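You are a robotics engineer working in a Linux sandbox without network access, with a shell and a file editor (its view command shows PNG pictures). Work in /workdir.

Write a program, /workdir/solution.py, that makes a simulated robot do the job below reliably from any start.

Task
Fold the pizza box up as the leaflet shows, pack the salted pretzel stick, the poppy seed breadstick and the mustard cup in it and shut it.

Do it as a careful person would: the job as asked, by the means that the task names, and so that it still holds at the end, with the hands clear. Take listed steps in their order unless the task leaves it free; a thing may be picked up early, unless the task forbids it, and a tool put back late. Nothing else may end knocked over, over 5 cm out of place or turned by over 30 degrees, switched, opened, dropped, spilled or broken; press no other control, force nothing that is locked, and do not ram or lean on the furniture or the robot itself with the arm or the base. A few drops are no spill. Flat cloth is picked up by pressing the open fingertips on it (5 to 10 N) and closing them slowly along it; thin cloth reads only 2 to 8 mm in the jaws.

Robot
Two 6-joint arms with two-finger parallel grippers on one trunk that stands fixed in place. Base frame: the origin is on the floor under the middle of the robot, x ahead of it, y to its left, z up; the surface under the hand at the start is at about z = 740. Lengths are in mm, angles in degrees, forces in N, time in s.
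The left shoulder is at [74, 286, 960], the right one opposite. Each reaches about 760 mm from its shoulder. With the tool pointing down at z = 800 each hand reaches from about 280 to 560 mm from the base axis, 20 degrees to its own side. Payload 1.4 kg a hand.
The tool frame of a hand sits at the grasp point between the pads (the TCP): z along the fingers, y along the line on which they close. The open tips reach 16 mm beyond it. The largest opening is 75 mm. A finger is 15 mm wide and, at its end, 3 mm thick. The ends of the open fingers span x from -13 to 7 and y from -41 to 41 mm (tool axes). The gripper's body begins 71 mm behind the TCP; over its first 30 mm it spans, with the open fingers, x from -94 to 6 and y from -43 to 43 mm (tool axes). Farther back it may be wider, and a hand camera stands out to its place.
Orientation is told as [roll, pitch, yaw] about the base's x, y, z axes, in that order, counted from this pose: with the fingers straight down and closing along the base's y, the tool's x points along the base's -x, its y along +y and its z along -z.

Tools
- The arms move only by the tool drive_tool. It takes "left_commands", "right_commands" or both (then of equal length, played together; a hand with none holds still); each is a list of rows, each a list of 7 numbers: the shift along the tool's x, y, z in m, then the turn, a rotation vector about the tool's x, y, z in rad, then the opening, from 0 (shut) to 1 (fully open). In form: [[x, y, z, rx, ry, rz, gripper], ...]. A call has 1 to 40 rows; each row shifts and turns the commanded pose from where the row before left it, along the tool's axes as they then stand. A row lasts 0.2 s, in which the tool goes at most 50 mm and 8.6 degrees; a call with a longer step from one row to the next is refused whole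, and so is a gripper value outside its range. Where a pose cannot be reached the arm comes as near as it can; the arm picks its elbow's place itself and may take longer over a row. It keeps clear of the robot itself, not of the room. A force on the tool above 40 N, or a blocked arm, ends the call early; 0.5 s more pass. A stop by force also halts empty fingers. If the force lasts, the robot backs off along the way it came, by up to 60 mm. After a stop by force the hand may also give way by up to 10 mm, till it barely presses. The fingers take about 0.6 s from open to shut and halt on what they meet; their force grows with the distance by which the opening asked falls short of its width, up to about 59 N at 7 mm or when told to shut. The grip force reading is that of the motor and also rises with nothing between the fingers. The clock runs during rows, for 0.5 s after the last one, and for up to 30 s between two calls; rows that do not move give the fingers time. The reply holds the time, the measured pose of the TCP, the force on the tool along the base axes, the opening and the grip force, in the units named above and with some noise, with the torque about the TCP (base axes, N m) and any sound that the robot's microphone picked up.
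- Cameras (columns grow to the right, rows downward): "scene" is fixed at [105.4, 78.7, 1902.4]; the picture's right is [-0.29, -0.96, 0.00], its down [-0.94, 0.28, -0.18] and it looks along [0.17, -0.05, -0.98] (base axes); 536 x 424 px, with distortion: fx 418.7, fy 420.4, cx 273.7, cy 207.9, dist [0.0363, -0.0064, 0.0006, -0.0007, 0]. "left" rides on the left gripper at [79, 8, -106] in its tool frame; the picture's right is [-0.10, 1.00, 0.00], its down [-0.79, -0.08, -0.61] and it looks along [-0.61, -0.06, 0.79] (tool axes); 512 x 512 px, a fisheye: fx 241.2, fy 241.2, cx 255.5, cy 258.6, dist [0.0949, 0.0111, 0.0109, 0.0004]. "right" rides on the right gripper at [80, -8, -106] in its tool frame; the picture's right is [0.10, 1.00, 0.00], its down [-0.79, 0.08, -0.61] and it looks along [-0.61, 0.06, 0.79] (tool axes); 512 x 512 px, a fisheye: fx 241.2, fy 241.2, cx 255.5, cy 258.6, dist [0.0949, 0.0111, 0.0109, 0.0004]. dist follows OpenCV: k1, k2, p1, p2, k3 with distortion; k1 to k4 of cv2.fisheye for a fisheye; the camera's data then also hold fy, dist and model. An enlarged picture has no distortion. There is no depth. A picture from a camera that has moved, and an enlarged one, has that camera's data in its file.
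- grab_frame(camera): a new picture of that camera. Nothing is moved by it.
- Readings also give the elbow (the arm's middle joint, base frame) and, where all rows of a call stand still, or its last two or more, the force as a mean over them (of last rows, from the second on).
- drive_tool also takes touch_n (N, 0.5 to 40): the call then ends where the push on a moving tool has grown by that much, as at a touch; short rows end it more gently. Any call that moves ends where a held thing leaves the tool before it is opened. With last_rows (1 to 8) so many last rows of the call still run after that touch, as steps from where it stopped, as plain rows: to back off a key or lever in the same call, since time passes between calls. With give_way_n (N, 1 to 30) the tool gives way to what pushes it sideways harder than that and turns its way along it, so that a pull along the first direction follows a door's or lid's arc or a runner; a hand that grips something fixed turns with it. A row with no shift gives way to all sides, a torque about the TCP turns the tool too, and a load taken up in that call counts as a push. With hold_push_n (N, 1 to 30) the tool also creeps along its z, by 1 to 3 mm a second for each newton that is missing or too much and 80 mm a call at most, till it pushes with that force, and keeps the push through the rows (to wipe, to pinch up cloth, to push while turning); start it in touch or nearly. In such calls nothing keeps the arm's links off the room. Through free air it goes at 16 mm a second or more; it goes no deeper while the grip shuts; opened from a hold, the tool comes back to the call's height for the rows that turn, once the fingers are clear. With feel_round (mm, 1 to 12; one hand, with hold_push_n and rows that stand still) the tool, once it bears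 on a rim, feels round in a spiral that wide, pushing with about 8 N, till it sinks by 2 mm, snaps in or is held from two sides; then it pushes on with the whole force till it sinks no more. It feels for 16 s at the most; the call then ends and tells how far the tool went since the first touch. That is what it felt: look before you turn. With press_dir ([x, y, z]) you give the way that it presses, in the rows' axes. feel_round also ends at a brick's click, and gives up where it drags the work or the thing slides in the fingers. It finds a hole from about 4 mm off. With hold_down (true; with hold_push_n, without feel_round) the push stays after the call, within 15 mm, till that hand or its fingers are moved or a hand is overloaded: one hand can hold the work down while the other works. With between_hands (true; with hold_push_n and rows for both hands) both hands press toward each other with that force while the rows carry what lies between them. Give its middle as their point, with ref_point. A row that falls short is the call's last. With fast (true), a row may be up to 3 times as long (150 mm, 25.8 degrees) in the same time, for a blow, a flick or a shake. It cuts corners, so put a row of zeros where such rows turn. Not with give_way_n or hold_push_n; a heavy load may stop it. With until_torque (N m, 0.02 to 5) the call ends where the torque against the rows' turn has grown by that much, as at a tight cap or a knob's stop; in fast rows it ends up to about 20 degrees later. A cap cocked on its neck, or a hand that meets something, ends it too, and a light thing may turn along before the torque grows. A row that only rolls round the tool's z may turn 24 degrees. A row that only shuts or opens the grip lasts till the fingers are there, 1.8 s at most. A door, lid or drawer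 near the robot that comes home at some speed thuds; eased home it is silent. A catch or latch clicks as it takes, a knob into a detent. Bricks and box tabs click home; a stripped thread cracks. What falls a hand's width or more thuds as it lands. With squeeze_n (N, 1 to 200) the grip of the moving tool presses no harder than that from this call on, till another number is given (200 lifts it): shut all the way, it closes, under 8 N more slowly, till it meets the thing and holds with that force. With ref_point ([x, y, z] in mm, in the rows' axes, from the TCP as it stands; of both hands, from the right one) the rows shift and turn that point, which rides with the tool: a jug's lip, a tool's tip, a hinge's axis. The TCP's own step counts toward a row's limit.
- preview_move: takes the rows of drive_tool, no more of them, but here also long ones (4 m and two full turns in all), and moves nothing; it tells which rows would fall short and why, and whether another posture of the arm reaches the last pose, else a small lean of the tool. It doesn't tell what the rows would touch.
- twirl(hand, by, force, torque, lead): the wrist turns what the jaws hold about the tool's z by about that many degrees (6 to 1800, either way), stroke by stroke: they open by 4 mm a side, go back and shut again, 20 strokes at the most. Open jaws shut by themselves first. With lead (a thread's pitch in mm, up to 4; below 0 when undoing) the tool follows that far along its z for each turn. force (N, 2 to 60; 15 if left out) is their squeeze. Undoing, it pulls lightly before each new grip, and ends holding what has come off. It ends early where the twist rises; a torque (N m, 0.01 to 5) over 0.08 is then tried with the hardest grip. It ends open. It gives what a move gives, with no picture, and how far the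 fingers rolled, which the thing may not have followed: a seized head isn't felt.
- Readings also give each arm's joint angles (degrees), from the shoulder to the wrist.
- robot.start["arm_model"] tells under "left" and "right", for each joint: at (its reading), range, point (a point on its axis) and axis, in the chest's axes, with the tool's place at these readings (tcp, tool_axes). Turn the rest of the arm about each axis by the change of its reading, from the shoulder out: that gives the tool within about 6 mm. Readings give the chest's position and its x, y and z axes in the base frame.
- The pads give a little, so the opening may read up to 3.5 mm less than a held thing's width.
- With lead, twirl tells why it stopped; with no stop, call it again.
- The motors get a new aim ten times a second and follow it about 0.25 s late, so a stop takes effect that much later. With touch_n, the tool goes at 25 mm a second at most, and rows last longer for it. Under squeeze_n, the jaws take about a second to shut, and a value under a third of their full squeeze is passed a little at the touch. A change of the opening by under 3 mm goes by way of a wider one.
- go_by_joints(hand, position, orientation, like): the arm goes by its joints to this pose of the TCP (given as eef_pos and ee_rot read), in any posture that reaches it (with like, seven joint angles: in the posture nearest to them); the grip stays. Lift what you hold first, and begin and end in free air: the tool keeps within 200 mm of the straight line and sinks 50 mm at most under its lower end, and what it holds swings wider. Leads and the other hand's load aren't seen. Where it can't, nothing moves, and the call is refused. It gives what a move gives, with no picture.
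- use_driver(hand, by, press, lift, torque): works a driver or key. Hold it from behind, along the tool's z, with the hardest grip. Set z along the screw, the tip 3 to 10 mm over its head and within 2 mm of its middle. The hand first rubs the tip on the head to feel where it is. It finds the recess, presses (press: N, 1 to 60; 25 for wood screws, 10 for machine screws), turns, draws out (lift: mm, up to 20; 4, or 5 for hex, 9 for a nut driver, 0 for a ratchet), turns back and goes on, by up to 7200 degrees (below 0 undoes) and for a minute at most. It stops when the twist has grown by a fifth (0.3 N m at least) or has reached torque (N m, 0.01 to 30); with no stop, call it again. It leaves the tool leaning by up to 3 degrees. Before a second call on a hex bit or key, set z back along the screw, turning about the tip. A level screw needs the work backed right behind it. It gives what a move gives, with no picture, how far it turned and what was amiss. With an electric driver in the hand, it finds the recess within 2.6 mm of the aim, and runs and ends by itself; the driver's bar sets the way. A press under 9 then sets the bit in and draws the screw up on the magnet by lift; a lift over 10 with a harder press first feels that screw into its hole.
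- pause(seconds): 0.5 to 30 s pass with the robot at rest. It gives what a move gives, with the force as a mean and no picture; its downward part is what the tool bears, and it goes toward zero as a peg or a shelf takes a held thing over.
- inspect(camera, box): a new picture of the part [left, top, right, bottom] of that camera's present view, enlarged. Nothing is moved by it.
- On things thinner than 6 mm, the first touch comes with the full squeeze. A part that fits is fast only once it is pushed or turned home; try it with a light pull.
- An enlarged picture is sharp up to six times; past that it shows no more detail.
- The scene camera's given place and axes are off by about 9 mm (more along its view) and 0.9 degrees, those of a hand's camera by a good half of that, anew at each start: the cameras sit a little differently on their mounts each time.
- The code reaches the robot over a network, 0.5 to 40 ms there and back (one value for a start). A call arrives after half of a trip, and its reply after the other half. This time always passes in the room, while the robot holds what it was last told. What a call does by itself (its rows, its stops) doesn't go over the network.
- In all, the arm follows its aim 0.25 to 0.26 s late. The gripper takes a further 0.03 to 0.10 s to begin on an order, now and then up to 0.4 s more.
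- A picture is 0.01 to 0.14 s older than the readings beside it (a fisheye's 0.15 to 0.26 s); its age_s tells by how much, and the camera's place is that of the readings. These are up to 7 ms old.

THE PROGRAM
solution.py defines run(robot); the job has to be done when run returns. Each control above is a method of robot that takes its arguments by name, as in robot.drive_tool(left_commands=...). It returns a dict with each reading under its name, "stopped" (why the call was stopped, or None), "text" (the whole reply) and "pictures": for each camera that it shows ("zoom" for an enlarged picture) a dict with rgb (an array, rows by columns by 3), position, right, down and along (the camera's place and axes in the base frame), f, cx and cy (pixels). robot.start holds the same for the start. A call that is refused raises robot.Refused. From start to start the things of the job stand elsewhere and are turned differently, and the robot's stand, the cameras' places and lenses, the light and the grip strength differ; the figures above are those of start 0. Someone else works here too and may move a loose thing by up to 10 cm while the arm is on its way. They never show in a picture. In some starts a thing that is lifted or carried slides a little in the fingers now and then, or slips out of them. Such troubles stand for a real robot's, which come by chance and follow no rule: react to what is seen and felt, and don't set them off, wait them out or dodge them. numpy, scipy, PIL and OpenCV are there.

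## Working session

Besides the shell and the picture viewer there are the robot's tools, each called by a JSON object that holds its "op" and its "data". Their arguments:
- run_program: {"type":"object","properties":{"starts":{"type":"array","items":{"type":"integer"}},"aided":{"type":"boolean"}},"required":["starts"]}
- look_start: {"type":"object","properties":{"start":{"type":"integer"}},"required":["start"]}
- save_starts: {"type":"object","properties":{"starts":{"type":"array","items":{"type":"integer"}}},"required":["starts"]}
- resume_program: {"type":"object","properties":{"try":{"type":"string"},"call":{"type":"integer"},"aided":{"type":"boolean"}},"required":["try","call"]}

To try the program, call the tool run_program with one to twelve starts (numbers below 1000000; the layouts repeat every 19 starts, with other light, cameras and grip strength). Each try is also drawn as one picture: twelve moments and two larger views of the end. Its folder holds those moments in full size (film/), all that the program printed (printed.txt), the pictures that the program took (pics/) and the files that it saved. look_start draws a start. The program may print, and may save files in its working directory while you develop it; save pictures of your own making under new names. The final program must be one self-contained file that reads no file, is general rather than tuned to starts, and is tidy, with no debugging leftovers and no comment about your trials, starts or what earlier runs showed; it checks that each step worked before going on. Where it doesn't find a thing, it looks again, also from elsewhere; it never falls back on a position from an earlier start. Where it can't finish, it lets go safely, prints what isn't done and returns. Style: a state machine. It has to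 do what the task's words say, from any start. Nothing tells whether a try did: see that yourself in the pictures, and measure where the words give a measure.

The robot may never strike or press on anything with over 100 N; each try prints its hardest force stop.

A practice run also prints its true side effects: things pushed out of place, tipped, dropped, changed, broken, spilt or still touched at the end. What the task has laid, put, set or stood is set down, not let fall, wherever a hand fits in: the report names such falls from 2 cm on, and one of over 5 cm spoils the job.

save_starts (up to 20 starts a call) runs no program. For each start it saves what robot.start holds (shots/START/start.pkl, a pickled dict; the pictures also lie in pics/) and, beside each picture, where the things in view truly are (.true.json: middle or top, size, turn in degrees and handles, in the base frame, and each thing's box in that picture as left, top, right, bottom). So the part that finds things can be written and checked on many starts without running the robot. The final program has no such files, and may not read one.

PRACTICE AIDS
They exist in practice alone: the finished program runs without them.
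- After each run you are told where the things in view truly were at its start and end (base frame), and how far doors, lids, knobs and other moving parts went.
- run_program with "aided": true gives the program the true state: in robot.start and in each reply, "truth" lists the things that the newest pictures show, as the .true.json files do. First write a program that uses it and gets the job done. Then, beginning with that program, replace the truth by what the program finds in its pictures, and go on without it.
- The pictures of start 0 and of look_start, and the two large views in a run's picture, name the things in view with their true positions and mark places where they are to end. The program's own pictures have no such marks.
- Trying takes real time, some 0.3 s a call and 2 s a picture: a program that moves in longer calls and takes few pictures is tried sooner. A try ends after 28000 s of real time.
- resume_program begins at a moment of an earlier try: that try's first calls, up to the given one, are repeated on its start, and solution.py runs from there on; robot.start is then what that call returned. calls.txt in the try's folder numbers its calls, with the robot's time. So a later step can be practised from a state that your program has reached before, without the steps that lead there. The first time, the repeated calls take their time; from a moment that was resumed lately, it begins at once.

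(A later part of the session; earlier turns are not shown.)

```bash
cd /workdir && sed -n 280,340p src/g_hands.py; cat src/h_job.py
```

```text
    def crease_front_wall(self):
        """Starts the front crease by tipping the tray up while the front wall is held down."""
        box, arm = self.box, self.rear
        hinge, up, _ = box.folded({'near side': 88}).hinge('near side', 55)

        def on_wall(tip, opening=0, lift=0, **how):
            return box.tipped(tip).goal(hinge + up * 24 + lift * Z, rx(-30) @ -up, Y, opening, **how)

        self.expect('front wall', 19, 0, 42)
        self.hold(self.front, vec(-5, -124, 3), vec(.05, .75, -1), 18)
        self.move({arm: [on_wall(0, 45, 70, step=FREE)]})
        self.grip(arm, on_wall(0, 45))
        self.move({arm: [on_wall(tip, force=3 * Z) for tip in np.linspace(4, 38, 7)]})
        self.wait(6)
        self.move({arm: [on_wall(28), on_wall(20)]})
        self.release(self.front, -120 * self.front.goal.R[:, 2])
        self.move({arm: [on_wall(tip) for tip in (14, 8, 4, 0, 0)] + [on_wall(0, 45)] * 2 + [on_wall(0, 45, 70)]})

    def curl_front_wall(self):
        """Forks the started front wall up, grips the inner wall and creases the wall's top."""
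        box, arm, start = self.box, self.front, self.box.angles['front wall']

        def inner_wall(angle, curl):
            state = box.folded({'front wall': angle, 'wall top': curl * .94, 'inner wall': curl * .06})
            return state.hinge('inner wall')

        def fork(angle, gap=0, lift=0, **how):
            hinge, out, inward = inner_wall(angle, 0)
            force = inward * min(2.6, (angle - start) * .1) - out * np.interp(angle, (20, 50), (2.5, 0))
            return box.goal(hinge + out * 50.4 - inward * 1.5 - Y * gap + lift * Z,
                            rx(min(90 - angle, 40)) @ -Z + .1 * X, -X, 36, -Y, 22, force * (gap == 0), **how)

        def gripping(angle, curl, push=0, opening=0, back=0):
            hinge, out, _ = inner_wall(angle, curl)
            return box.goal(hinge + out * (back - 6.5), .1 * X - out, -X, opening, force=rx(-angle) @ Z * push, step=12)

        self.expect('front wall', 35, 6, 60)
        self.expect('wall top', 58, 0, 78)
        self.move({arm: [fork(start, 45, 45, step=FREE), fork(start, 14, step=12), fork(start, step=4),
                         *map(fork, between(start, 52, 6))]})
        closing = (24, 30), (14, 20), (12, 10), *[(12, 0)] * 3, *[(0, 0)] * 3
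        self.move({arm: [gripping(52, 6, 2.4, opening, back) for opening, back in closing]}, squeeze_n=200)
        if arm.width < 1:
            raise Upset('the fingers missed the inner wall')
        self.move({arm: [gripping(angle, 12, 2) for angle in (60, 68, 76, 84, 88)]})
        self.wait(3)
        for angle, curl in (60, 50), (35, 85), (22, 106):
            self.move({arm: [gripping(angle, curl, -4.5)]})
        self.wait(6)
        self.move({arm: [gripping(30, 90, -2), gripping(40, 68), *[gripping(40, 68, 0, 40)] * 2,
                         gripping(40, 68, 0, 40, 75)]})

    def roll_inner_wall(self):
        """One finger keeps the front wall upright while the other rolls the inner wall down over the ears."""
        box, arm, start, trim = self.box, self.front, self.box.angles['front wall'], 0.0

        def outside(angle, push=0, back=0, lift=0, **how):
            hinge, up, inward = box.folded({'front wall': angle}).hinge('front wall')
            return box.goal(hinge + up * 41 - inward * 1.5 + rx(53) @ Z * back + lift * Z, rx(53) @ -Z, -X, OPEN, -Y,
                            force=inward * push, **how)

# ---------------------------------------------------------------- the job

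UPRIGHT, FLAP_FOLDED = 68, 58
LOCKED = dict.fromkeys([*SIDES, 'near front ear', 'far front ear', 'front wall', 'wall top', 'inner wall'], 89.5)


class Job(Hands):
    """The state machine: each state looks at the work, does what is still missing and names the next state."""

    def __init__(self, robot):
        super().__init__(robot)
        self.tries = Counter()
        self.packed = []

    def attempt(self, what, limit=3):
        """Counts a try at a step and gives up after too many."""
        self.tries[what] += 1
        if self.tries[what] > limit:
            raise GiveUp(f'could not {what}')

    def bring_to(self, wish, slack=(12, 20, 6)):
        """Moves the box to a spot unless it is there; tells whether it had to."""
        spot = self.table.spot(self.box, *wish)
        if self.box.near(spot, slack):
            return False
        self.attempt('move the box', 10)
        standing = [side for side in SIDES if self.box.angles[side] > UPRIGHT]
        if self.clicks >= 2:
            self.take_box()
            self.swing_box(spot, 0)
            self.leave_box()
        elif standing:
            self.carry(standing[-1 if self.box.pose[0] < 335 else 0], spot)
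        else:
            self.drag(spot)
        return True

    def present_lid(self):
        """Holds the box tipped so that the rear hand can work on its lid, and looks how the lid stands."""
        self.take_box()
        lid, spot = self.box.lid_angle(), self.table.spot(self.box.folded({'back wall': 60}), *WING_SPOT)
        self.swing_box(spot.folded(self.box.angles).tipped(np.clip(62 - lid, 0, 40)), np.clip(60 - lid, 0, 35))
        self.expect('back wall', self.box.angles['back wall'], -16 if lid < 15 else 2, 56)
        self.look_along_lid()

    def set_box_down(self):
        self.swing_box(self.table.spot(self.box, *PACK_SPOT), self.box.tip and 22)

    def survey(self):
        """finding the flat box"""
        self.attempt('measure the flat box', 4)
        left, right = self.arms.values()
        self.park(left, right)
        sighting = max((find_blank(self.picture(camera)) for camera in ('scene', *HANDS)), key=lambda s: s.agreement)
        self.box, shots, fingertips = sighting.box, {}, {}
        for arm in left, right:
            shots[arm] = self.sight_from(arm, SURVEY)
            fingertips[arm] = self.sight_fingertips(arm)
            self.park(arm)
        shots[left] += self.sight_from(left, SURVEY[:1])
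        if min(map(len, shots.values())) < 6:
            return self.survey
        self.box, cals, misses = calibrate(self.box, shots, fingertips)
        if max(np.percentile(misses, 80), misses[len(shots[left]) - 1]) > 7:
            return self.survey
        for arm, cal in cals:
            arm.recalibrate(cal)
        self.table = Table(self.box, [sighting for _, sighting in shots[left] + shots[right]])
        self.front, self.rear = (right, left)[::self.box.lid_side]
        return self.fold_sides

    def fold_sides(self):
        """folding the side walls"""
        self.look_over_box()
        flat = [side for side in SIDES if self.box.angles[side] < UPRIGHT]
        if not flat:
            return self.fold_ears
        side = flat[-1] if self.box.world(vec(-148, -50, 0))[0] < 228 else flat[0]
        far = side == 'far side'
        wish, slack = FAR_SIDE_SPOT if far else WORK_SPOT, (12, 20, 6)
        if len(flat) == 2:
            wish, slack = np.clip(self.box.unmirrored(*self.box.pose), *FIRST_SPOTS), (35, 75, 9)
        if self.bring_to(wish, slack):
            return self.fold_sides
        self.attempt(f'fold the {side}', 7)
        u = np.clip(45 + .75 * (self.table.edge - self.box.pose[0]), -30, 20) if far else 50
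        self.hold(self.rear, vec(u, 55, 3), vec(.1, -.62, -1), 22, X * (3 if far else -3))
        self.look(self.front)
        if self.box.angles[side] < 7:
            self.pinch_up(side)
        else:
            self.sweep_over(side, .4 if far else .2)
        self.release(self.rear)
        return self.fold_sides

    def fold_ears(self):
        """folding the four ears in"""
        self.look_over_box()
        if self.bring_to(WORK_SPOT):
            return self.fold_ears
        for end, sense, enough in ('back', 1, 88), ('front', -1, UPRIGHT):
            ears = [ear for ear in (f'far {end} ear', f'near {end} ear') if self.box.angles[ear] < enough]
            if ears:
                self.attempt(f'fold the {end} ears')
                worker, holder = (self.rear, self.front)[::sense]
                self.hold(holder, vec(0, -50 * sense, 3), vec(.1, .4 * sense, -1), 12)
                for ear in ears:
                    self.crease_ear(worker, ear)
                self.release(holder)
                return self.fold_ears
        return self.fold_front_wall

    def fold_front_wall(self):
        """folding the front wall over the ears"""
        if self.clicks >= 2:
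            self.box, self.unsure = self.box.folded(LOCKED), {}
            return self.fold_back_wall
        self.look_over_box()
        upright, curl = self.box.angles['front wall'], self.box.angles['wall top'] + self.box.angles['inner wall']
        if self.bring_to(WORK_SPOT):
            return self.fold_front_wall
        if upright < 11 and curl < 40:
            self.attempt('start the front wall')
            self.crease_front_wall()
            return self.fold_front_wall
        self.hold(self.rear, vec(-10, 75, 3), vec(.1, -.7, -1), 18)
        self.look(self.front)
        if curl < 40:
            self.attempt('curl the front wall')
            self.curl_front_wall()
        elif upright < 80:
            self.attempt('roll the inner wall over', 4)
            self.roll_inner_wall()
            self.seat_tabs()
        else:
            self.attempt('seat the tabs')
            self.move({self.front: [on_front_wall(self.box, 50, 80, step=FREE),
                                    on_front_wall(self.box, 50, -10, step=12)]})
            self.seat_tabs()
        self.release(self.rear)
        return self.fold_front_wall

    def fold_back_wall(self):
        """folding the back wall"""
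        self.present_lid()
        if self.box.angles['back wall'] > 25:
            return self.fold_wings
        self.attempt('fold the back wall')
        self.crease_back_wall()
        return self.fold_back_wall

    def fold_wings(self):
        """folding the lid's wings"""
        self.present_lid()
        wings = [wing for wing in WINGS if self.box.angles[wing] < 80]
        if not wings:
            self.park(self.rear)
            return self.fold_flap
        self.attempt(f'fold the {wings[0]}')
        self.crease_wing(wings[0])
        return self.fold_wings

    def fold_flap(self):
        """folding the lid's flap"""
        self.take_box()
        self.set_box_down()
        self.expect('back wall', self.box.angles['back wall'], 20, 56)
        self.look_over_box()
        if self.box.angles['flap'] >= FLAP_FOLDED:
            self.leave_box()
            return self.pack
        self.attempt('fold the flap')
        self.crease_flap()
        return self.fold_flap

    def pack(self):
        """packing the box"""
        self.expect('back wall', self.box.angles['back wall'], 10, 46)
        if len(self.packed) == len(THINGS):
            return self.shut
        thing = THINGS[len(self.packed)]
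        self.attempt(f'pack the {thing.name}', 7)
        self.look_over_box()
        if not self.holding and self.bring_to(self.pack_spot, (25, 40, 10)):
            return self.pack
        self.park(*self.free_arms())
        if not self.holding:
            self.pick_up(*self.seek(thing), thing)
        if self.holding and self.put_down(*self.holding):
            self.packed.append(thing)
            self.pack_spot = PACK_SPOT
        return self.pack

    def shut(self):
        """shutting the lid"""
        self.look_over_box()
        flattest = min('flap', *WINGS, key=self.box.angles.get)
        if self.box.angles[flattest] < 38:
            if self.box.lid_angle() > 150:
                raise GiveUp(f'the {flattest} lies on top of a wall')
            return self.fold_wings
        if self.box.lid_angle() > 174:
            return self.let_go
        if self.bring_to(PACK_SPOT, (25, 40, 10)):
            return self.shut
        self.attempt('shut the lid', 4)
        self.tuck_flap(self.lower_lid())
        return self.shut

    def recover(self, upset):
        """Frees the hands that hold nothing, and finds a lost box from above."""
        self.resync()
        for arm in self.arms.values():
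            if arm.width < 3:
                self.holding.pop(arm, None)
            arm.goal = arm.goal._replace(opening=0 if arm in self.holding else min(OPEN, arm.width + 20))
        if self.box and 'box' not in self.holding.values():
            self.box = self.box.tipped(0)
        holder = self.pressing[:1]
        for arm in holder:
            self.move({arm: [arm.goal._replace(opening=0, force=-10 * Z, at=TIP * Z)]})
        for arm in [arm for arm in self.free_arms() if arm not in holder] + holder:
            self.move({arm: [arm.goal] * 2})
            self.release(arm, (30 * Z - 50 * arm.goal.R[:, 2]) * (arm.goal.p[2] < 960))
        self.resync()
        if isinstance(upset, Lost):
            self.park(*self.free_arms())
            self.box = search(self.box, [self.picture('scene')], 270, 60, self.unsure)

    def let_go(self):
        """setting down what is held and taking the hands clear"""
        for arm in self.pressing[::-1]:
            self.release(arm)
        if self.holding.get(self.front) == 'box':
            self.park(self.rear)
            self.set_box_down()
            self.leave_box()
        for arm in list(self.holding):
            self.put_back(arm)
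        self.park(*self.arms.values())

    def report(self, state, reason):
        stages = [self.survey, self.fold_sides, self.fold_ears, self.fold_front_wall, self.fold_back_wall,
                  self.fold_wings, self.fold_flap, self.pack, self.shut]
        undone = stages[stages.index(state):] if state in stages else [state]
        print(f'Stopped: {reason}. Not done: {"; ".join(stage.__doc__ for stage in undone)}.')

    def work(self):
        state, upset = self.survey, None
        while state:
            try:
                if upset:
                    self.attempt(f'finish {state.__doc__}', 6)
                    self.recover(upset)
                state, upset = state(), None
            except (Upset, self.robot.Refused, ValueError, cv2.error) as error:
                upset = error
            except GiveUp as reason:
                self.report(state, reason)
                state = None if state == self.let_go else self.let_go


def run(robot):
    Job(robot).work()
```

```bash
cd /workdir && cat src/a_base.py src/b_motion.py; cat mk.sh; cat dev/sh.py; cat dev/off.py
```

```text
"""Folds a pizza box from its flat blank, packs two bread sticks and a mustard cup and shuts it.

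The flat blank serves as the target on which both arms and their cameras are calibrated. From then on a hinged
model of the blank is fitted to the pictures after every fold, which tells where the box stands and how far each
crease has stayed folded. Card springs back, so each crease is bent past its angle and held there for a while.
"""
import re
from collections import Counter, namedtuple
from contextlib import suppress
from copy import copy
from itertools import product
from operator import itemgetter

import cv2
import numpy as np
from scipy.spatial.transform import Rotation

X, Y, Z = np.eye(3)
ZERO = np.zeros(3)
HANDS = ('left', 'right')
TABLE = 740.0


class Upset(Exception):
    """A move did not run as planned."""


class Lost(Upset):
    """The box is not where the hands look for it."""


class Slip(Upset):
    """What lay between the fingers has left them."""


class GiveUp(Exception):
    """A step cannot be finished."""


# ---------------------------------------------------------------- geometry

def vec(*values):
    return np.array(values, float)


def norm(v):
    return float(np.linalg.norm(v))


def unit(v):
    return np.asarray(v, float) / norm(v)


def sind(a):
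    return np.sin(np.radians(a))


def cosd(a):
    return np.cos(np.radians(a))


def atand(y, x):
    return np.degrees(np.arctan2(y, x))


def wrap(a, period=360.0):
    return (a + period / 2) % period - period / 2


def cross(a, b):
    return vec(a[1] * b[2] - a[2] * b[1], a[2] * b[0] - a[0] * b[2], a[0] * b[1] - a[1] * b[0])


def rx(a):
    c, s = cosd(a), sind(a)
    return np.array([[1, 0, 0], [0, c, -s], [0, s, c]])


def ry(a):
    c, s = cosd(a), sind(a)
    return np.array([[c, 0, s], [0, 1, 0], [-s, 0, c]])


def rz(a):
    c, s = cosd(a), sind(a)
    return np.array([[c, -s, 0], [s, c, 0], [0, 0, 1]])


def turn(w):
    """Matrix of a rotation vector in degrees."""
    return cv2.Rodrigues(np.radians(np.asarray(w, float)))[0]


def turn_of(R):
    """Rotation vector of a matrix, in degrees."""
    return np.degrees(Rotation.from_matrix(R).as_rotvec())


def axes(z, x):
    """Tool axes with the fingers along z and the camera toward x."""
    z = unit(z)
    x = unit(x - z * (z @ x))
    return np.column_stack([x, cross(z, x), z])


def camera_axes(picture):
    return np.column_stack([picture['right'], picture['down'], picture['along']])


# ---------------------------------------------------------------- arms

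SHOULDER = {'left': vec(60, 300, 960), 'right': vec(60, -300, 960)}
STIFFNESS = np.radians([80, 80, 80, 10, 10, 10])   # N m per degree
FRICTION_LAG = vec(.2, .48, .4, .3, .32, .28)      # degrees
FLEX = vec(.05, .05, .05, .45, .7, .5)             # degrees per N m that the readings miss
JOINT_LIMIT = vec(148, 118, 174, 88.5, 88.5, 118)
MAX_LEAD = 115                                     # mm by which a command may lie beyond the tool
TIP = 15.5
OPEN = 75.0
FREE = 34                                          # mm per row in free air

# Where the TCP truly is to be, the opening, the force that the tool point `at` is to exert,
# and how many mm a row may cover on the way there.
Goal = namedtuple('Goal', 'p R opening force at step', defaults=(ZERO, ZERO, 30))


def chain(hand, q):
    """TCP, tool axes and the (point, axis) of each joint."""
    p, R = SHOULDER[hand], rz(q[0])
    joints = [(p, Z)]
    for link, angle in ((vec(20, 0, 0), q[1]), (vec(0, 0, 264), q[2]), (vec(-60, 0, 245), q[3])):
        p = p + R @ link
        joints.append((p, R[:, 1]))
        R = R @ ry(angle)
    p = p + R[:, 2] * 73.9
    joints.append((p, -R[:, 0]))
    R = R @ rx(-q[4])
    joints.append((p, -R[:, 2]))
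    R = R @ rz(-q[5])
    return p + R @ vec(44, 0, 166.7), R, joints


def solve_joints(hand, p, R):
    """Joint angles for a pose, and the room left to the nearest limit (about degrees)."""
    wrist = p - R @ vec(44, 0, 166.7) - SHOULDER[hand]
    q1 = atand(wrist[1], wrist[0])
    out, across, z = vec(cosd(q1), sind(q1), 0), vec(-sind(q1), cosd(q1), 0), R[:, 2]
    link = unit(z - across * (across @ z))
    reach = wrist - 73.9 * link - 20 * out
    bend = np.degrees(np.arccos(np.clip((reach @ reach - 264 ** 2 - 252.2 ** 2) / (528 * 252.2), -1, .99)))
    q2 = atand(reach @ out, reach[2]) - atand(252.2 * sind(bend), 264 + 252.2 * cosd(bend))
    q3 = bend + 13.78
    side = cross(link, across)
    q = vec(q1, q2, q3, atand(link @ out, link[2]) % 360 - q2 - q3, np.degrees(np.arcsin(across @ z)),
            atand(cross(side, R[:, 0]) @ z, -side @ R[:, 0]))
    return q, min((513 - norm(reach)) / 3, *(JOINT_LIMIT - abs(q)))


def jacobian(joints, point):
    """Joint torques (N m) per newton at a point."""
    return np.array([cross(axis, point - origin) for origin, axis in joints]) / 1000


def true_pose(hand, cal, q):
    """Tool pose at joint readings q; cal holds joint offsets, sag and the shoulder's error."""
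    _, R, joints = chain(hand, q)
    at = [origin for origin, _ in joints]
    masses = (((at[1] + at[2]) / 2, 1.4), ((at[2] + at[3]) / 2, 1.0),
              ((at[3] + at[4]) / 2 + joints[4][1] * 40, .45), (at[4] + R[:, 2] * 50, 1.0))
    q = q + cal[:6]
    for i in range(1, 5):
        lever = sum(m * (c - at[i]) for c, m in masses[i - 1:])
        q[i] += cal[5 + i] * cross(lever, joints[i][1])[2] * .00981
    p, R, _ = chain(hand, q)
    base = turn(cal[13:16])
    return base @ (p - SHOULDER[hand]) + SHOULDER[hand] + cal[10:13], base @ R


def blend(a, b, t):
    R = a.R @ turn(turn_of(a.R.T @ b.R) * t)
    return Goal(a.p + (b.p - a.p) * t, R, a.opening + (b.opening - a.opening) * t,
                a.force + (b.force - a.force) * t, a.at + (b.at - a.at) * t)


def raised(goal, lift, **changes):
    return goal._replace(p=goal.p + lift * Z, **changes)


class Arm:
    """Turns true goals into commands, allowing for the soft joints and their friction."""

    def __init__(self, hand, reply):
        self.hand = hand
        self.side = 1 if hand == 'left' else -1
        self.cal = np.r_[np.zeros(6), FLEX[1:5], np.zeros(12)]
        self.cast = np.zeros(2)   # of the camera's colours
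        self.read(reply)
        self.command, self.adrift = self.reading, False
        self.restart(self.width)
        (p, R), picture = self.reading, reply['pictures'][hand]
        self.mount = R.T @ (picture['position'] - p), R.T @ camera_axes(picture)

    def read(self, reply):
        R = Rotation.from_euler('xyz', reply[self.hand + '_ee_rot'], degrees=True).as_matrix()
        self.reading = vec(*reply[self.hand + '_eef_pos']), R * vec(-1, 1, -1)
        self.q = solve_joints(self.hand, *self.reading)[0]
        self.width = reply[self.hand + '_grip_width']

    def restart(self, opening):
        """Drops the planned way and takes the present pose as the goal."""
        self.q_command = solve_joints(self.hand, *self.command)[0]
        self.q_wanted = self.q
        self.heading = np.zeros(6)
        self.goal = Goal(*true_pose(self.hand, self.cal, self.q), opening)

    def recalibrate(self, cal):
        self.cal = cal
        self.goal = Goal(*true_pose(self.hand, cal, self.q_wanted), self.goal.opening)

    def load(self):
        """Joint torques by which the arm presses on something."""
        return STIFFNESS * (self.q_command - FRICTION_LAG * self.heading - self.q)

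    def pose(self):
        """Where the tool truly is."""
        return true_pose(self.hand, self.cal, self.q - FLEX * self.load())

    def camera(self, cal, p, R):
        """Place and axes of the hand's camera at a tool pose."""
        return p + R @ (self.mount[0] + cal[16:19]), R @ turn(cal[19:]) @ self.mount[1]

    def lag(self):
        """How far the working point of the tool is from its goal."""
        p, R = self.pose()
        return self.goal.p - p + (self.goal.R - R) @ self.goal.at

    def aim(self, goal):
        """Joint command for a goal, and its room to the limits."""
        p, R = goal.p, goal.R
        q, room = solve_joints(self.hand, p, R)
        for _ in range(2):
            p_true, R_true = true_pose(self.hand, self.cal, q)
            p_read, R_read, _ = chain(self.hand, q)
            q, room = solve_joints(self.hand, p + p_read - p_true, R @ R_true.T @ R_read)
        p, R, joints = chain(self.hand, q)
        J = jacobian(joints, p + R @ goal.at)
        lead = (1 / STIFFNESS + FLEX) * (J @ goal.force)
        q = q + lead * min(1, MAX_LEAD / (norm(J.T @ np.radians(lead)) * 1000 + 1e-6))
        return np.clip(q, -JOINT_LIMIT, JOINT_LIMIT), min(room, q[2] - 22, *(JOINT_LIMIT - abs(q)))

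    def outward(self, point):
        return unit((point - SHOULDER[self.hand]) * (1, 1, 0))

    def within_reach(self, goal):
        """The goal with the fingers leaning outward by as much as it takes to reach it."""
        axis = cross(self.outward(goal.p), Z)
        for lean in range(0, 50, 4):
            R = turn(axis * lean) @ goal.R
            leaning = goal._replace(p=goal.p + (goal.R - R) @ goal.at, R=R)
            if self.aim(leaning)[1] > 2:
                return leaning
        return goal

    def path(self, goals):
        """(joints, opening) for each row of a way through the goals: straight, or by the joints in free air."""
        rows = []
        for goal in goals:
            start = self.goal
            (first, _), (last, room) = self.aim(start), self.aim(goal)
            if room < -3:
                raise Upset(f'the {self.hand} hand cannot reach {goal.p.round()}')
            count = int(np.ceil(max(norm(goal.p - start.p) / goal.step, norm(turn_of(start.R.T @ goal.R)) / 7,
                                    norm(goal.force - start.force) / 7, 1e-6,
                                    abs(last - first).max() / 8 * (goal.step == FREE))))
            for t in np.arange(1, count + 1) / count:
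                stage = blend(start, goal, t)
                rows.append((first + (last - first) * t if goal.step == FREE else self.aim(stage)[0], stage.opening))
            self.goal = goal
        return rows

    def commands(self, q, opening):
        """Commanded poses, one for each row, that take the arm to these joint angles."""
        self.heading = np.clip(self.heading + (q - self.q_wanted) / .3, -1, 1)
        self.q_wanted = q
        start, self.q_command = self.q_command, q + FRICTION_LAG * self.heading
        (p0, R0, _), (p, R, _) = chain(self.hand, start), chain(self.hand, self.q_command)
        count = int(max(norm(p - p0) / 40, norm(turn_of(R0.T @ R)) / 8.2, norm(self.q_command - start) / 20)) + 1
        count += count > 1
        return [Goal(*chain(self.hand, start + (self.q_command - start) * (i + 1) / count)[:2], opening)
                for i in range(count)]

    def rows(self, commands):
        """The rows of drive_tool that lead through these commanded poses."""
        rows, (p0, R0) = [], self.command
        for p, R, opening, *_ in commands:
            rows.append([*(R0.T @ (p - p0) / 1000).tolist(), *np.radians(turn_of(R0.T @ R)).tolist(),
                         float(np.clip(opening / OPEN, 0, 1))])
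            p0, R0 = p, R
        return rows


class Body:
    """Both arms behind one way of moving."""

    def __init__(self, robot):
        self.robot = robot
        self.reply = robot.start
        self.arms = {hand: Arm(hand, robot.start) for hand in HANDS}
        self.clicks = 0

    def ask(self, control, **arguments):
        reply = getattr(self.robot, control)(**arguments)
        self.clicks += reply['text'].count('click')
        return reply

    def do(self, control, **arguments):
        self.reply = self.ask(control, **arguments)
        for arm in self.arms.values():
            arm.read(self.reply)

    def wait(self, seconds):
        self.do('pause', seconds=seconds)

    def resync(self):
        """Makes the commands agree with where the arms are after a stop."""
        for hand, arm in self.arms.items():
            if arm.adrift:
                arm.command = arm.reading
                with suppress(self.robot.Refused):
                    self.do('go_by_joints', hand=hand, position=self.reply[hand + '_eef_pos'],
                            orientation=self.reply[hand + '_ee_rot'])
                    arm.adrift = bool(self.reply['stopped'])
            arm.restart(arm.goal.opening)

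    def move(self, ways, **options):
        """Moves arms through their goals together."""
        paths = {arm: arm.path(goals) for arm, goals in ways.items()}
        length = max(map(len, paths.values()))
        index = 0
        while index < length:
            batch = {arm: [] for arm in paths}
            size = 0
            while index < length and size < 30:
                for arm, path in paths.items():
                    batch[arm] += arm.commands(*path[min(index, len(path) - 1)])
                size = max(map(len, batch.values()))
                for commands in batch.values():
                    commands += commands[-1:] * (size - len(commands))
                index += 1
            self.do('drive_tool', **self.cleared(batch), **options)
            for arm, commands in batch.items():
                arm.command = commands[-1][:2]
                arm.q_command = solve_joints(arm.hand, *arm.command)[0]
            if self.reply['stopped'] or 'hand out' in self.reply['text']:
                for arm in self.arms.values() if self.reply['stopped'] else batch:
                    arm.adrift = True
                reason = self.reply['stopped'] or 'a pose was out of reach'
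                raise (Slip if 'left the tool' in reason else Upset)(reason)

    def cleared(self, batch):
        """Rows for these commands; those that would come too near the trunk are moved off it."""
        def rows(margin):
            return {arm.hand + '_commands': arm.rows([each._replace(p=each.p - margin * X) for each in commands])
                    for arm, commands in batch.items()}

        for _ in range(12):
            text = self.ask('preview_move', **rows(5))['text']
            short = re.search(r'(left|right) hand would fall short: row ([\d, ]+) \(row \d+: ([^;]*)', text)
            if not short:
                return rows(0)
            if 'body' not in short[3]:
                break
            commands = batch[self.arms[short[1]]]
            for i in map(int, short[2].split(',')):
                commands[i - 1] = commands[i - 1]._replace(p=commands[i - 1].p + 6 * X)
        raise Upset(text)


# usage: sh mk.sh "TRUTH=1;STOP='pack'" [rundir call]
(python3 build.py | sed 's/^    if score < .5:/    SCORES.append(score)\n&/'; echo; echo "SCORES=[]; TRUTH=0; STOP=None; SCENE=0; STATE=None; $1"; [ -n "$2" ] && echo "STATE='$(cat runs/$2/s$3.hex)'"; cat dev/rig.py) > solution.py; python3 -m py_compile solution.py
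# show looks: sh.py run:n[:t] ...   (t = draw true angles, f = tracked)
exec(open('/workdir/dev/off.py').read())
ims=[]
for a in sys.argv[1:]:
    r,n,*t=a.split(':'); d=pickle.load(open(glob.glob(f'/workdir/runs/{r}/look{n}.pkl')[0],'rb')); V=views_of(d); b=Box(*d['prior'])
    if t==['t']: b=b.folded(d['true'][3])
    if t==['f']: b=follow(b,V,d['unsure']); print(b.pose,{k:round(b.angles[k]) for k in d['unsure']})
    print(a,'%.2f'%agreement(b,V,6)); ims+=[draw(v,b)[:400,40:472] for v in V]
save(ims,min(len(ims),3))
import sys
exec(''.join(open('/workdir/src/'+f).read() for f in sorted(__import__('os').listdir('/workdir/src')) if f.endswith('.py')))
np.set_printoptions(precision=1,suppress=True,linewidth=200)
def seg(a,b,n=12): return np.linspace(a,b,n)
def hand_points(w):
    P=[]
    for s in (1,-1):
        for x0,x1 in ((6,6),(-4,-77)):
            P+= [seg((x0,s*(w/2+3),16),(x1,s*(w/2+(25 if x1>0 else 12)),-71),20), seg((x0,s*(w/2+1),16),(x1,s*(w/2+1),-71),20)]
        for x in (6,-94): P.append(seg((x,s*43,-71),(x,s*43,-130),6))
        P.append(seg((6,s*43,-71),(-94,s*43,-71)))
    P.append(seg((0,0,-130),(85,0,-115)))
    P.append(np.array([(88+a,b,-112+c) for a in (-18,18) for b in (-20,20) for c in (-18,18)]))
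    return np.vstack(P)
def clearance(box,g,names):
    P=box.local(g.p+hand_points(g.opening)@g.R.T); best=1e9
    for n in names:
        R,t=box.frame(n); Q=(P-t)@R; poly=np.array(PANELS[n].outline,np.float32)
        d=np.array([max(0,-cv2.pointPolygonTest(poly,(float(q[0]),float(q[1])),True)) for q in Q])
        best=min(best,np.hypot(d,Q[:,2]).min())
    return best
def trunk(g):
    P=g.p+hand_points(g.opening)@g.R.T
    d=np.hypot(np.maximum(P[:,0]-163,0),np.maximum(abs(P[:,2]-860)-12,0)).min()
    for s in (1,-1): d=min(d,np.hypot(np.maximum(np.hypot(P[:,0]-60,P[:,1]-300*s)-60,0),np.maximum(P[:,2]-1010,0)).min())
    return d
import pickle,json,glob,time
def truth(f):
    T=json.load(open(f)); T=T if isinstance(T,list) else T['things']; return {t['name']:t for t in T}
def draw(view,box,scale=1):
    im=cv2.resize(np.clip(view.image*np.where(view.seen,1,.5)[...,None],0,255).astype('u1'),None,fx=scale,fy=scale); e=expected_edges(view,box)
    for p,o in zip(e.pixel,e.outer): cv2.circle(im,tuple(int(c) for c in ((p+.5)*scale)),1,(255,0,0) if o else (0,0,255),-1)
    return im
def save(ims,cols):
    ims=list(ims); ims+=[0*ims[0]]*(-len(ims)%cols); cv2.imwrite('/workdir/m.png',np.vstack([np.hstack(ims[i:i+cols]) for i in range(0,len(ims),cols)])[...,::-1])
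def pic(f):
    d=json.load(open(f[:-3]+'json')); d={k:np.array(v) if isinstance(v,list) else v for k,v in d.items()}; d['rgb']=cv2.imread(f)[...,::-1]; return d
def views_of(d):
    V=[]
    for p,cp,cR,tp,tR,w in d['raw']:
        v=View(p); v.p,v.R=cp,cR; v.hide_hand(tp,tR,w); V.append(v)
    return V
def looks(run,kind='look'):
    return [pickle.load(open(f,'rb')) for f in sorted(glob.glob(f'/workdir/runs/{run}/{kind}*.pkl'),key=lambda f:int(re.findall(r'\d+',f)[-1]))]
```

{"op": "run_program", "data": {"starts": [64], "aided": true}}

```text
start 64: the program ran to its end; ended at 455 s after 385 calls; force stops 0; side effects: none; picture: runs/094_start64/film.png
truly, at the start (base frame, mm): pizza box middle [317.0, -1.0, 741.0], turned -177.0 degrees; salted pretzel stick middle [325.0, -539.0, 766.0], turned -107.0 degrees; pizza box inside top [317.0, -3.0, 743.0], turned -177.0 degrees; poppy seed breadstick middle [259.0, -516.0, 766.0], turned -112.0 degrees; mustard cup middle [292.0, 266.0, 755.0], turned 135.0 degrees; pizza box lid flap middle [334.0, -367.0, 741.0], turned to 0.0 degrees (shut 90.0, open 0.0); pizza box lid middle [329.0, -250.0, 741.0], turned to 0.0 degrees (shut 90.0, open 0.0); pizza box left lid wing middle [441.0, -248.0, 741.0], turned to 0.0 degrees (shut 90.0, open 0.0); pizza box right lid wing middle [217.0, -259.0, 741.0], turned to 0.0 degrees (shut 90.0, open 0.0); pizza box inner wall middle [308.0, 183.0, 741.0], turned to 0.0 degrees (shut 90.0, open 0.0); pizza box back wall middle [323.0, -128.0, 741.0], turned to -0.0 degrees (shut 90.0, open 0.0); pizza box left back ear middle [445.0, -122.0, 741.0], turned to 0.0 degrees (shut 90.0, open 0.0); pizza box wall top middle [309.0, 155.0, 741.0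], turned to -0.0 degrees (shut 90.0, open 0.0); white serving board middle [292.0, -527.0, 746.0], turned 161.0 degrees; pizza box right back ear middle [201.0, -134.0, 741.0], turned to 0.0 degrees (shut 90.0, open 0.0); pizza box front wall middle [311.0, 126.0, 741.0], turned to -0.0 degrees (shut 90.0, open 0.0)
truly, at the end (base frame, mm): pizza box middle [387.0, 54.0, 741.0], turned 176.0 degrees; salted pretzel stick middle [325.0, -539.0, 766.0], turned -107.0 degrees; pizza box inside top [387.0, 52.0, 743.0], turned 176.0 degrees; poppy seed breadstick middle [259.0, -516.0, 766.0], turned -112.0 degrees; mustard cup middle [292.0, 266.0, 755.0], turned 135.0 degrees; pizza box wall top middle [394.0, 152.0, 793.0], turned to 89.6 degrees (shut 90.0, open 0.0); pizza box right back ear middle [313.0, -41.0, 767.0], turned to 88.7 degrees (shut 90.0, open 0.0); pizza box inner wall middle [394.0, 148.0, 767.0], turned to 89.6 degrees (shut 90.0, open 0.0); pizza box front wall middle [394.0, 155.0, 767.0], turned to 89.4 degrees (shut 90.0, open 0.0); pizza box back wall middle [379.0, -73.0, 742.0], turned to 0.0 degrees (shut 90.0, open 0.0); pizza box left back ear middle [449.0, -48.0, 767.0], turned to 92.5 degrees (shut 90.0, open 0.0); pizza box left front ear middle [461.0, 147.0, 767.0], turned to 89.6 degrees (shut 90.0, open 0.0); pizza box right front ear middle [326.0, 156.0, 767.0], turned to 89.6 degrees (shut 90.0, open 0.0); pizza box right side middle [291.0, 60.0, 767.0], turned to 89.2 degrees (shut 90.0, open 0.0); pizza box left side middle [484.0, 47.0, 767.0], turned to 89.2 degrees (shut 90.0, open 0.0); pizza box lid middle [371.0, -195.0, 742.0], turned to -0.0 degrees (shut 90.0, open 0.0)
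truly, parts that move: pizza box lid flap turns from 90 (shut) to 0 (open) degrees: 0 at the start, 0 to 0.1 on the way, 0.1 at the end; pizza box lid turns from 90 (shut) to 0 (open) degrees: 0 at the start, -0.2 to 0.2 on the way, -0 at the end; pizza box left lid wing turns from 90 (shut) to 0 (open) degrees: 0 at the start, 0 to 0 on the way, 0 at the end; pizza box right lid wing turns from 90 (shut) to 0 (open) degrees: 0 at the start, 0 to 0.2 on the way, 0.2 at the end; pizza box inner wall turns from 90 (shut) to 0 (open) degrees: 0 at the start, 0 to 109.5 on the way, 89.6 at the end; pizza box back wall turns from 90 (shut) to 0 (open) degrees: -0 at the start, -3.2 to 0.8 on the way, 0 at the end; pizza box left back ear turns from 90 (shut) to 0 (open) degrees: 0 at the start, -7.4 to 162.7 on the way, 92.5 at the end; pizza box wall top turns from 90 (shut) to 0 (open) degrees: -0 at the start, -0 to 97.2 on the way, 89.6 at the end
UPSET 307 the box is not in sight
dict_values([1, 6, 3, 6]) t 455 cpu 19 clicks 2
```

```bash
cd /workdir && cat dev/rig.py; ls runs/094_start64 | head -80; grep -n "UPSET" -B8 -A8 runs/094_start64/printed.txt | cut -c1-220
```

```text
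# ================= development rig
import pickle, inspect as _inspect, time as _time, traceback
np.set_printoptions(precision=1,suppress=True,linewidth=200)
SHORT={'near side':'ns','far side':'fs','front wall':'fw','wall top':'top','inner wall':'in','back wall':'bw','lid':'lid','flap':'flap','near wing':'nW','far wing':'fW','far front ear':'ffe','near front ear':'nfe','far back ear':'fbe','near back ear':'nbe'}
class Rig(Job):
    def __init__(s,robot):
        s.f=open('log.txt','w'); s.truth={}; s.fresh={}; s.n=0; s.raw=[]; s.old={}; s.states=[]; s.lidside=1
        if STATE:
            d=pickle.loads(bytes.fromhex(STATE)); pics=robot.start.get('pictures'); robot.start['pictures']={h:dict(position=ZERO,right=X,down=Y,along=Z) for h in HANDS}
        Job.__init__(s,robot)
        if STATE:
            for h,a in s.arms.items(): a.__dict__.update(d[h]); a.goal=Goal(*d[h]['goal'])
            s.box=Box(*d['box']); s.table=Table.__new__(Table); s.table.edge=d['edge']; s.table.room=cv2.imdecode(d['room'],0).astype('f4')
            s.front,s.rear=(s.arms['right'],s.arms['left'])[::s.box.lid_side]; s.holding={s.arms[h]:'box' for h in d['holding']}; s.packed=list(THINGS[:d['packed']])
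            s.__dict__.update(d['rest']); s.survey=getattr(s,d['state'])
        s.note(robot.start)
    def log(s,*a): print(re.sub(' +',' ',' '.join(map(str,a))).replace('[ ','['),file=s.f,flush=True)
    def dump(s,state):
        d={h:{**a.__dict__,'goal':tuple(a.goal)} for h,a in s.arms.items()}
        d.update(box=(*s.box.pose,s.box.angles,s.box.tip),edge=s.table.edge,room=cv2.imencode('.png',np.uint8(np.minimum(s.table.room,20)))[1],holding=[a.hand for a in s.holding],packed=len(s.packed),state=state,
                 rest={k:getattr(s,k) for k in ('unsure','tries','clicks','n','truth','lidside')})
        open('s%d.hex'%s.n,'w').write(pickle.dumps(d).hex())
    def note(s,r):
        f={x['name'].replace('pizza box ',''):x for x in r.get('truth',[])}
        if 'pizza box' in f: s.lidside=1 if cosd(f['pizza box']['yaw'])>0 else -1
        n,fa=('near','far')[::s.lidside]
        f={k.replace('left',n).replace('right',fa).replace('lid ',''):v for k,v in f.items()}
        for v in f.values(): v['n']=s.n
        s.truth.update(f)
    def ask(s,control,**a):
        s.n+=1; r=Job.ask(s,control,**a); s.note(r)
        if control in('grab_frame','inspect'): s.raw.append(next(iter(r['pictures'].values())))
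        elif control!='preview_move':
            s.moved=s.n
            odd=[l for l in r['text'].split('\n') if not l.startswith(('time','left_','right_','chest','left joints','right joints','stops so'))]
            if odd and (control=='drive_tool' or 'heard' in r['text']): s.log('  !!',s.n,str(odd)[:230])
        return r
    def view(s,arm):
        v=Job.view(s,arm); s.raw[-1]=(s.raw[-1],v.p,v.R,*arm.pose(),arm.width); return v
    def true_box(s):
        PV={'near side':(-96.5,0),'far side':(96.5,0),'back wall':(0,101.5),'front wall':(0,-101.5),'pizza box':(0,0)}
        F={k:v for k,v in s.truth.items() if v['n']>=getattr(s,'moved',0)}
        ang={k:v['now'] for k,v in F.items() if 'now' in v}; tip=F['pizza box']['tilt'] if 'pizza box' in F and s.box.tip else s.box.tip
        a=[];b=[]
        for k,v in F.items():
            if k in PV: a.append((PV[k][0]*s.lidside,-101.5+(PV[k][1]+101.5)*cosd(tip))); b.append(v.get('pivot',v['centre'])[:2])
        if len(a)<2: return None,ang
        a=np.array(a)@[1,1j];b=np.array(b)@[1,1j]; z=((b-b.mean())*np.conj(a-a.mean())).sum()
        if 'pizza box' in F: z+=1e4*np.exp(1j*np.radians(F['pizza box']['yaw']))
        z/=abs(z); o=b.mean()-z*a.mean(); box=Box(o.real,o.imag,np.degrees(np.angle(z)),None,tip)
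        if 'back wall' not in ang and 'flap' in F and 'lid' in F:
            d=box.local(vec(*F['flap']['pivot']))-box.local(vec(*F['lid']['pivot'])); ang['back wall']=(atand(d[2],d[1])+30)%360-30-ang['lid']
        return box,ang
    def changes(s):
        b=s.truth.get('pizza box'); new={SHORT[k]:round(v['now']) for k,v in s.truth.items() if 'now' in v}
        if b: new['box']=(*map(round,b['centre'][:2]),round(b['yaw']),b['tilt'])
        ch={k:v for k,v in new.items() if abs(np.subtract(v,s.old.get(k,0))).max()>1.5}; s.old.update(ch)
        return ' '.join('%s=%s'%kv for kv in ch.items())
    def move(s,ways,**o):
        who=[f.function for f in _inspect.stack(0)[1:3] if f.function!='persist'][0]
        try: Job.move(s,ways,**o)
        finally:
            if s.table and who!='go':
                t=''
                for a in ways:
                    p,R=a.pose(); at=a.goal.at*vec(1,0,0)+vec(0,np.sign(a.goal.at[1])*a.width/2,TIP); q,Rq,j=chain(a.hand,a.q); w=1/(STIFFNESS*FRICTION_LAG+.08)
                    F=np.linalg.lstsq(jacobian(j,q+Rq@at)*w[:,None],a.load()*w,rcond=None)[0]@s.box.axes
                    t+=' %s(%.0f %.0f %.0f) L(%.0f %.0f %.0f) F(%.0f %.0f %.0f)%.0f w%.1f'%(a.hand[0],*s.box.local(p+R@at),*(a.lag()@s.box.axes),*F,norm(s.reply[a.hand+'_ft_force']),a.width)
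                t+=''.join(' H%.0f'%norm(s.reply[a.hand+'_ft_force']) for a in s.pressing if a not in ways)
                s.log('',s.n,who[:8]+t.replace('-0','0'),s.changes())
            elif s.table and max(norm(a.lag()) for a in ways)>6: s.log(' golag',s.n,[a.lag() for a in ways])
    def store(s,kind,**d):
        pickle.dump(dict(d,truth=s.truth,n=s.n,moved=getattr(s,'moved',0)),open('%s%d.pkl'%(kind,s.n),'wb'))
    def look(s,*arms):
        prior,unsure=s.box,dict(s.unsure); s.raw=[]; ok=True
        try: Job.look(s,*arms)
        except Lost:
            ok=False; s.log(' LOST')
            if not TRUTH: raise
        finally:
            raw=list(s.raw)
            if s.truth and SCENE: s.ask('grab_frame',camera='scene')
            tb,ang=s.true_box(); b=s.box
            s.store('look',raw=raw,prior=(*prior.pose,prior.angles,prior.tip),unsure=unsure,true=tb and (*tb.pose,ang,tb.tip),who=_inspect.stack(0)[1].function)
            t=' look %d %s'%(s.n,b.pose)+''.join(' %s=%.0f'%(SHORT[k],b.angles[k]) for k in unsure)
            if tb: e=b.pose-tb.pose; e[2]=wrap(e[2]); t+=' ERR %s'%e+''.join(' %s%+.0f'%(SHORT[k],b.angles[k]-v) for k,v in ang.items() if abs(b.angles[k]-v)>2.5)
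            s.log(t,'|',s.changes())
        if TRUTH: s.box=(tb or s.box).folded({**(prior.angles if TRUTH>1 else s.box.angles),**ang}); s.unsure={}
    def spot_thing(s,arm,t,*a):
        s.raw=[]; f=Job.spot_thing(s,arm,t,*a); c=s.truth.get(t.name)
        s.store('thing',raw=list(s.raw),name=t.name,box=(*s.box.pose,s.box.angles,s.box.tip))
        s.log(' thing',s.n,t.name[:7],'%.2f'%SCORES[-1],f and (f.foot,round(atand(f.axis[1],f.axis[0]))),c and (c['centre'],c['yaw'],c['tilt']))
        return Find(vec(*c['centre'][:2],c['foot_top_z'][0]),rz(c['yaw'])@X) if TRUTH and c else f
    def recover(s,upset):
        s.log('UPSET',s.n,repr(upset)[:300],traceback.extract_tb(upset.__traceback__)[2:4][-1].name); print('UPSET',s.n,str(upset)[:90]); Job.recover(s,upset)
def _wrap(name):
    def state(s):
        if name==STOP: return None
        if name!='survey': s.dump(name)
        s.log('==',name,s.n,'t=%.0f'%s.reply['time']); s.states.append(name)
        r=getattr(Job,name)(s)
        if name=='survey':
            s.log(s.box.pose,[a.cal.round(2).tolist() for a in s.arms.values()],s.table and s.table.edge,[a.cast*100 for a in s.arms.values()])
            if s.table: cv2.imwrite('room.png',np.uint8(np.minimum(s.table.room*8,255)))
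        return r
    state.__doc__=getattr(Job,name).__doc__; setattr(Rig,name,state)
for _n in 'survey fold_sides fold_ears fold_front_wall fold_back_wall fold_wings fold_flap pack shut'.split(): _wrap(_n)
_cal=calibrate
def calibrate(*a):
    r=_cal(*a); RIG.log('misses',r[2],[np.array([x[1].agreement*10 for x in v]) for v in a[1].values()],[len(v[1]) for v in a[2].values()]); return r
def run(robot):
    global RIG
    RIG=Rig(robot); t0=_time.process_time(); RIG.work()
    print(dict(Counter(RIG.states)).values(),'t',round(RIG.reply['time']),'cpu',round(_time.process_time()-t0),'clicks',RIG.clicks)
calls.txt
film
film.png
log.txt
look106.pkl
look113.pkl
look128.pkl
look142.pkl
look145.pkl
look160.pkl
look163.pkl
look178.pkl
look182.pkl
look212.pkl
look242.pkl
look246.pkl
look265.pkl
look268.pkl
look290.pkl
look304.pkl
look307.pkl
look324.pkl
look327.pkl
look84.pkl
look91.pkl
pics
printed.txt
room.png
s102.hex
s124.hex
s138.hex
s156.hex
s174.hex
s178.hex
s208.hex
s238.hex
s242.hex
s261.hex
s286.hex
s300.hex
s320.hex
s385.hex
s80.hex
solution.py
1:UPSET 307 the box is not in sight
2-dict_values([1, 6, 3, 6]) t 455 cpu 19 clicks 2
```

```bash
cd /workdir && grep -n "look\|UPSET\|LOST\|==" runs/094_start64/log.txt | cut -c1-200 | tail -32; python3 dev/sh.py 094_start64:307:f 094_start64:327:f
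```

```text
22:== fold_sides 124 t=145
23: look 128 [313. 0.4 183.5] fs=83 ERR [-3.7 1.2 0.5] | 
28:== fold_sides 138 t=162
29: look 142 [385.6 31.9 -182.7] ERR [-4.3 2.5 0.6] fs+3 | 
31: look 145 [386.8 31.9 -182.5] ERR [-3. 2.5 0.8] fs+7 | 
37:== fold_sides 156 t=187
38: look 160 [386.1 30.1 -182.8] ns=13 ERR [-3.8 0.8 0.5] | 
40: look 163 [386.5 30.9 -182.6] ERR [-3.5 1.5 0.6] | 
46:== fold_sides 174 t=217
47: look 178 [390.2 32.7 -184.9] ns=79 ERR [-3.8 1.6 0.6] | 
48:== fold_ears 178 t=221
49: look 182 [389.6 33.7 -184.9] ERR [-4.4 2.5 0.6] fs+3 | 
62:== fold_ears 208 t=259
63: look 212 [389.8 33.6 -184.8] fbe=95 nbe=90 ERR [-4.2 2.4 0.7] | 
76:== fold_ears 238 t=291
78: look 242 [390.4 33. -185. ] ffe=76 nfe=77 ERR [-3.6 2. 0.4] ffe-6 nfe-3 | 
79:== fold_front_wall 242 t=293
81: look 246 [390.4 32.8 -185. ] ERR [-3.6 1.8 0.4] ffe-6 nfe-3 | 
89:== fold_front_wall 261 t=322
90: look 265 [391.1 34.8 -185. ] fw=18 ERR [-4.1 0.8 0.3] fbe+3 ffe-6 nfe-3 | 
92: look 268 [390.9 34.8 -184.9] ERR [-4.3 0.8 0.4] fbe+3 ffe-6 nfe-3 | 
101:== fold_front_wall 286 t=360
102: look 290 [392.1 35.6 -184.9] fw=39 top=54 ERR [-3.1 1.6 0.4] fbe+3 ffe-6 nfe-3 | 
107:== fold_front_wall 300 t=376
108: look 304 [383.8 55.1 -183.5] ERR [-3.4 2.7 0.5] fbe+3 ffe-6 nfe-3 | 
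110: LOST
111: look 307 [383.8 55.1 -183.5] ERR [-3.4 2.7 0.5] fbe+3 ffe-6 nfe-3 | 
112:UPSET 307 Lost('the box is not in sight') look
118:== fold_front_wall 320 t=397
119: look 324 [382.9 54.3 -183.5] ERR [-4. 2.4 0.5] fbe+3 ffe-6 nfe-3 | 
121: look 327 [383.6 52.8 -183.6] ERR [-3.4 0.8 0.5] fbe+3 ffe-6 nfe-3 | 
151:== fold_front_wall 385 t=455
[ 384.3   55.8 -183.4] {}
094_start64:307:f 0.68
[ 383.4   54.3 -183.5] {}
094_start64:327:f 0.74
```

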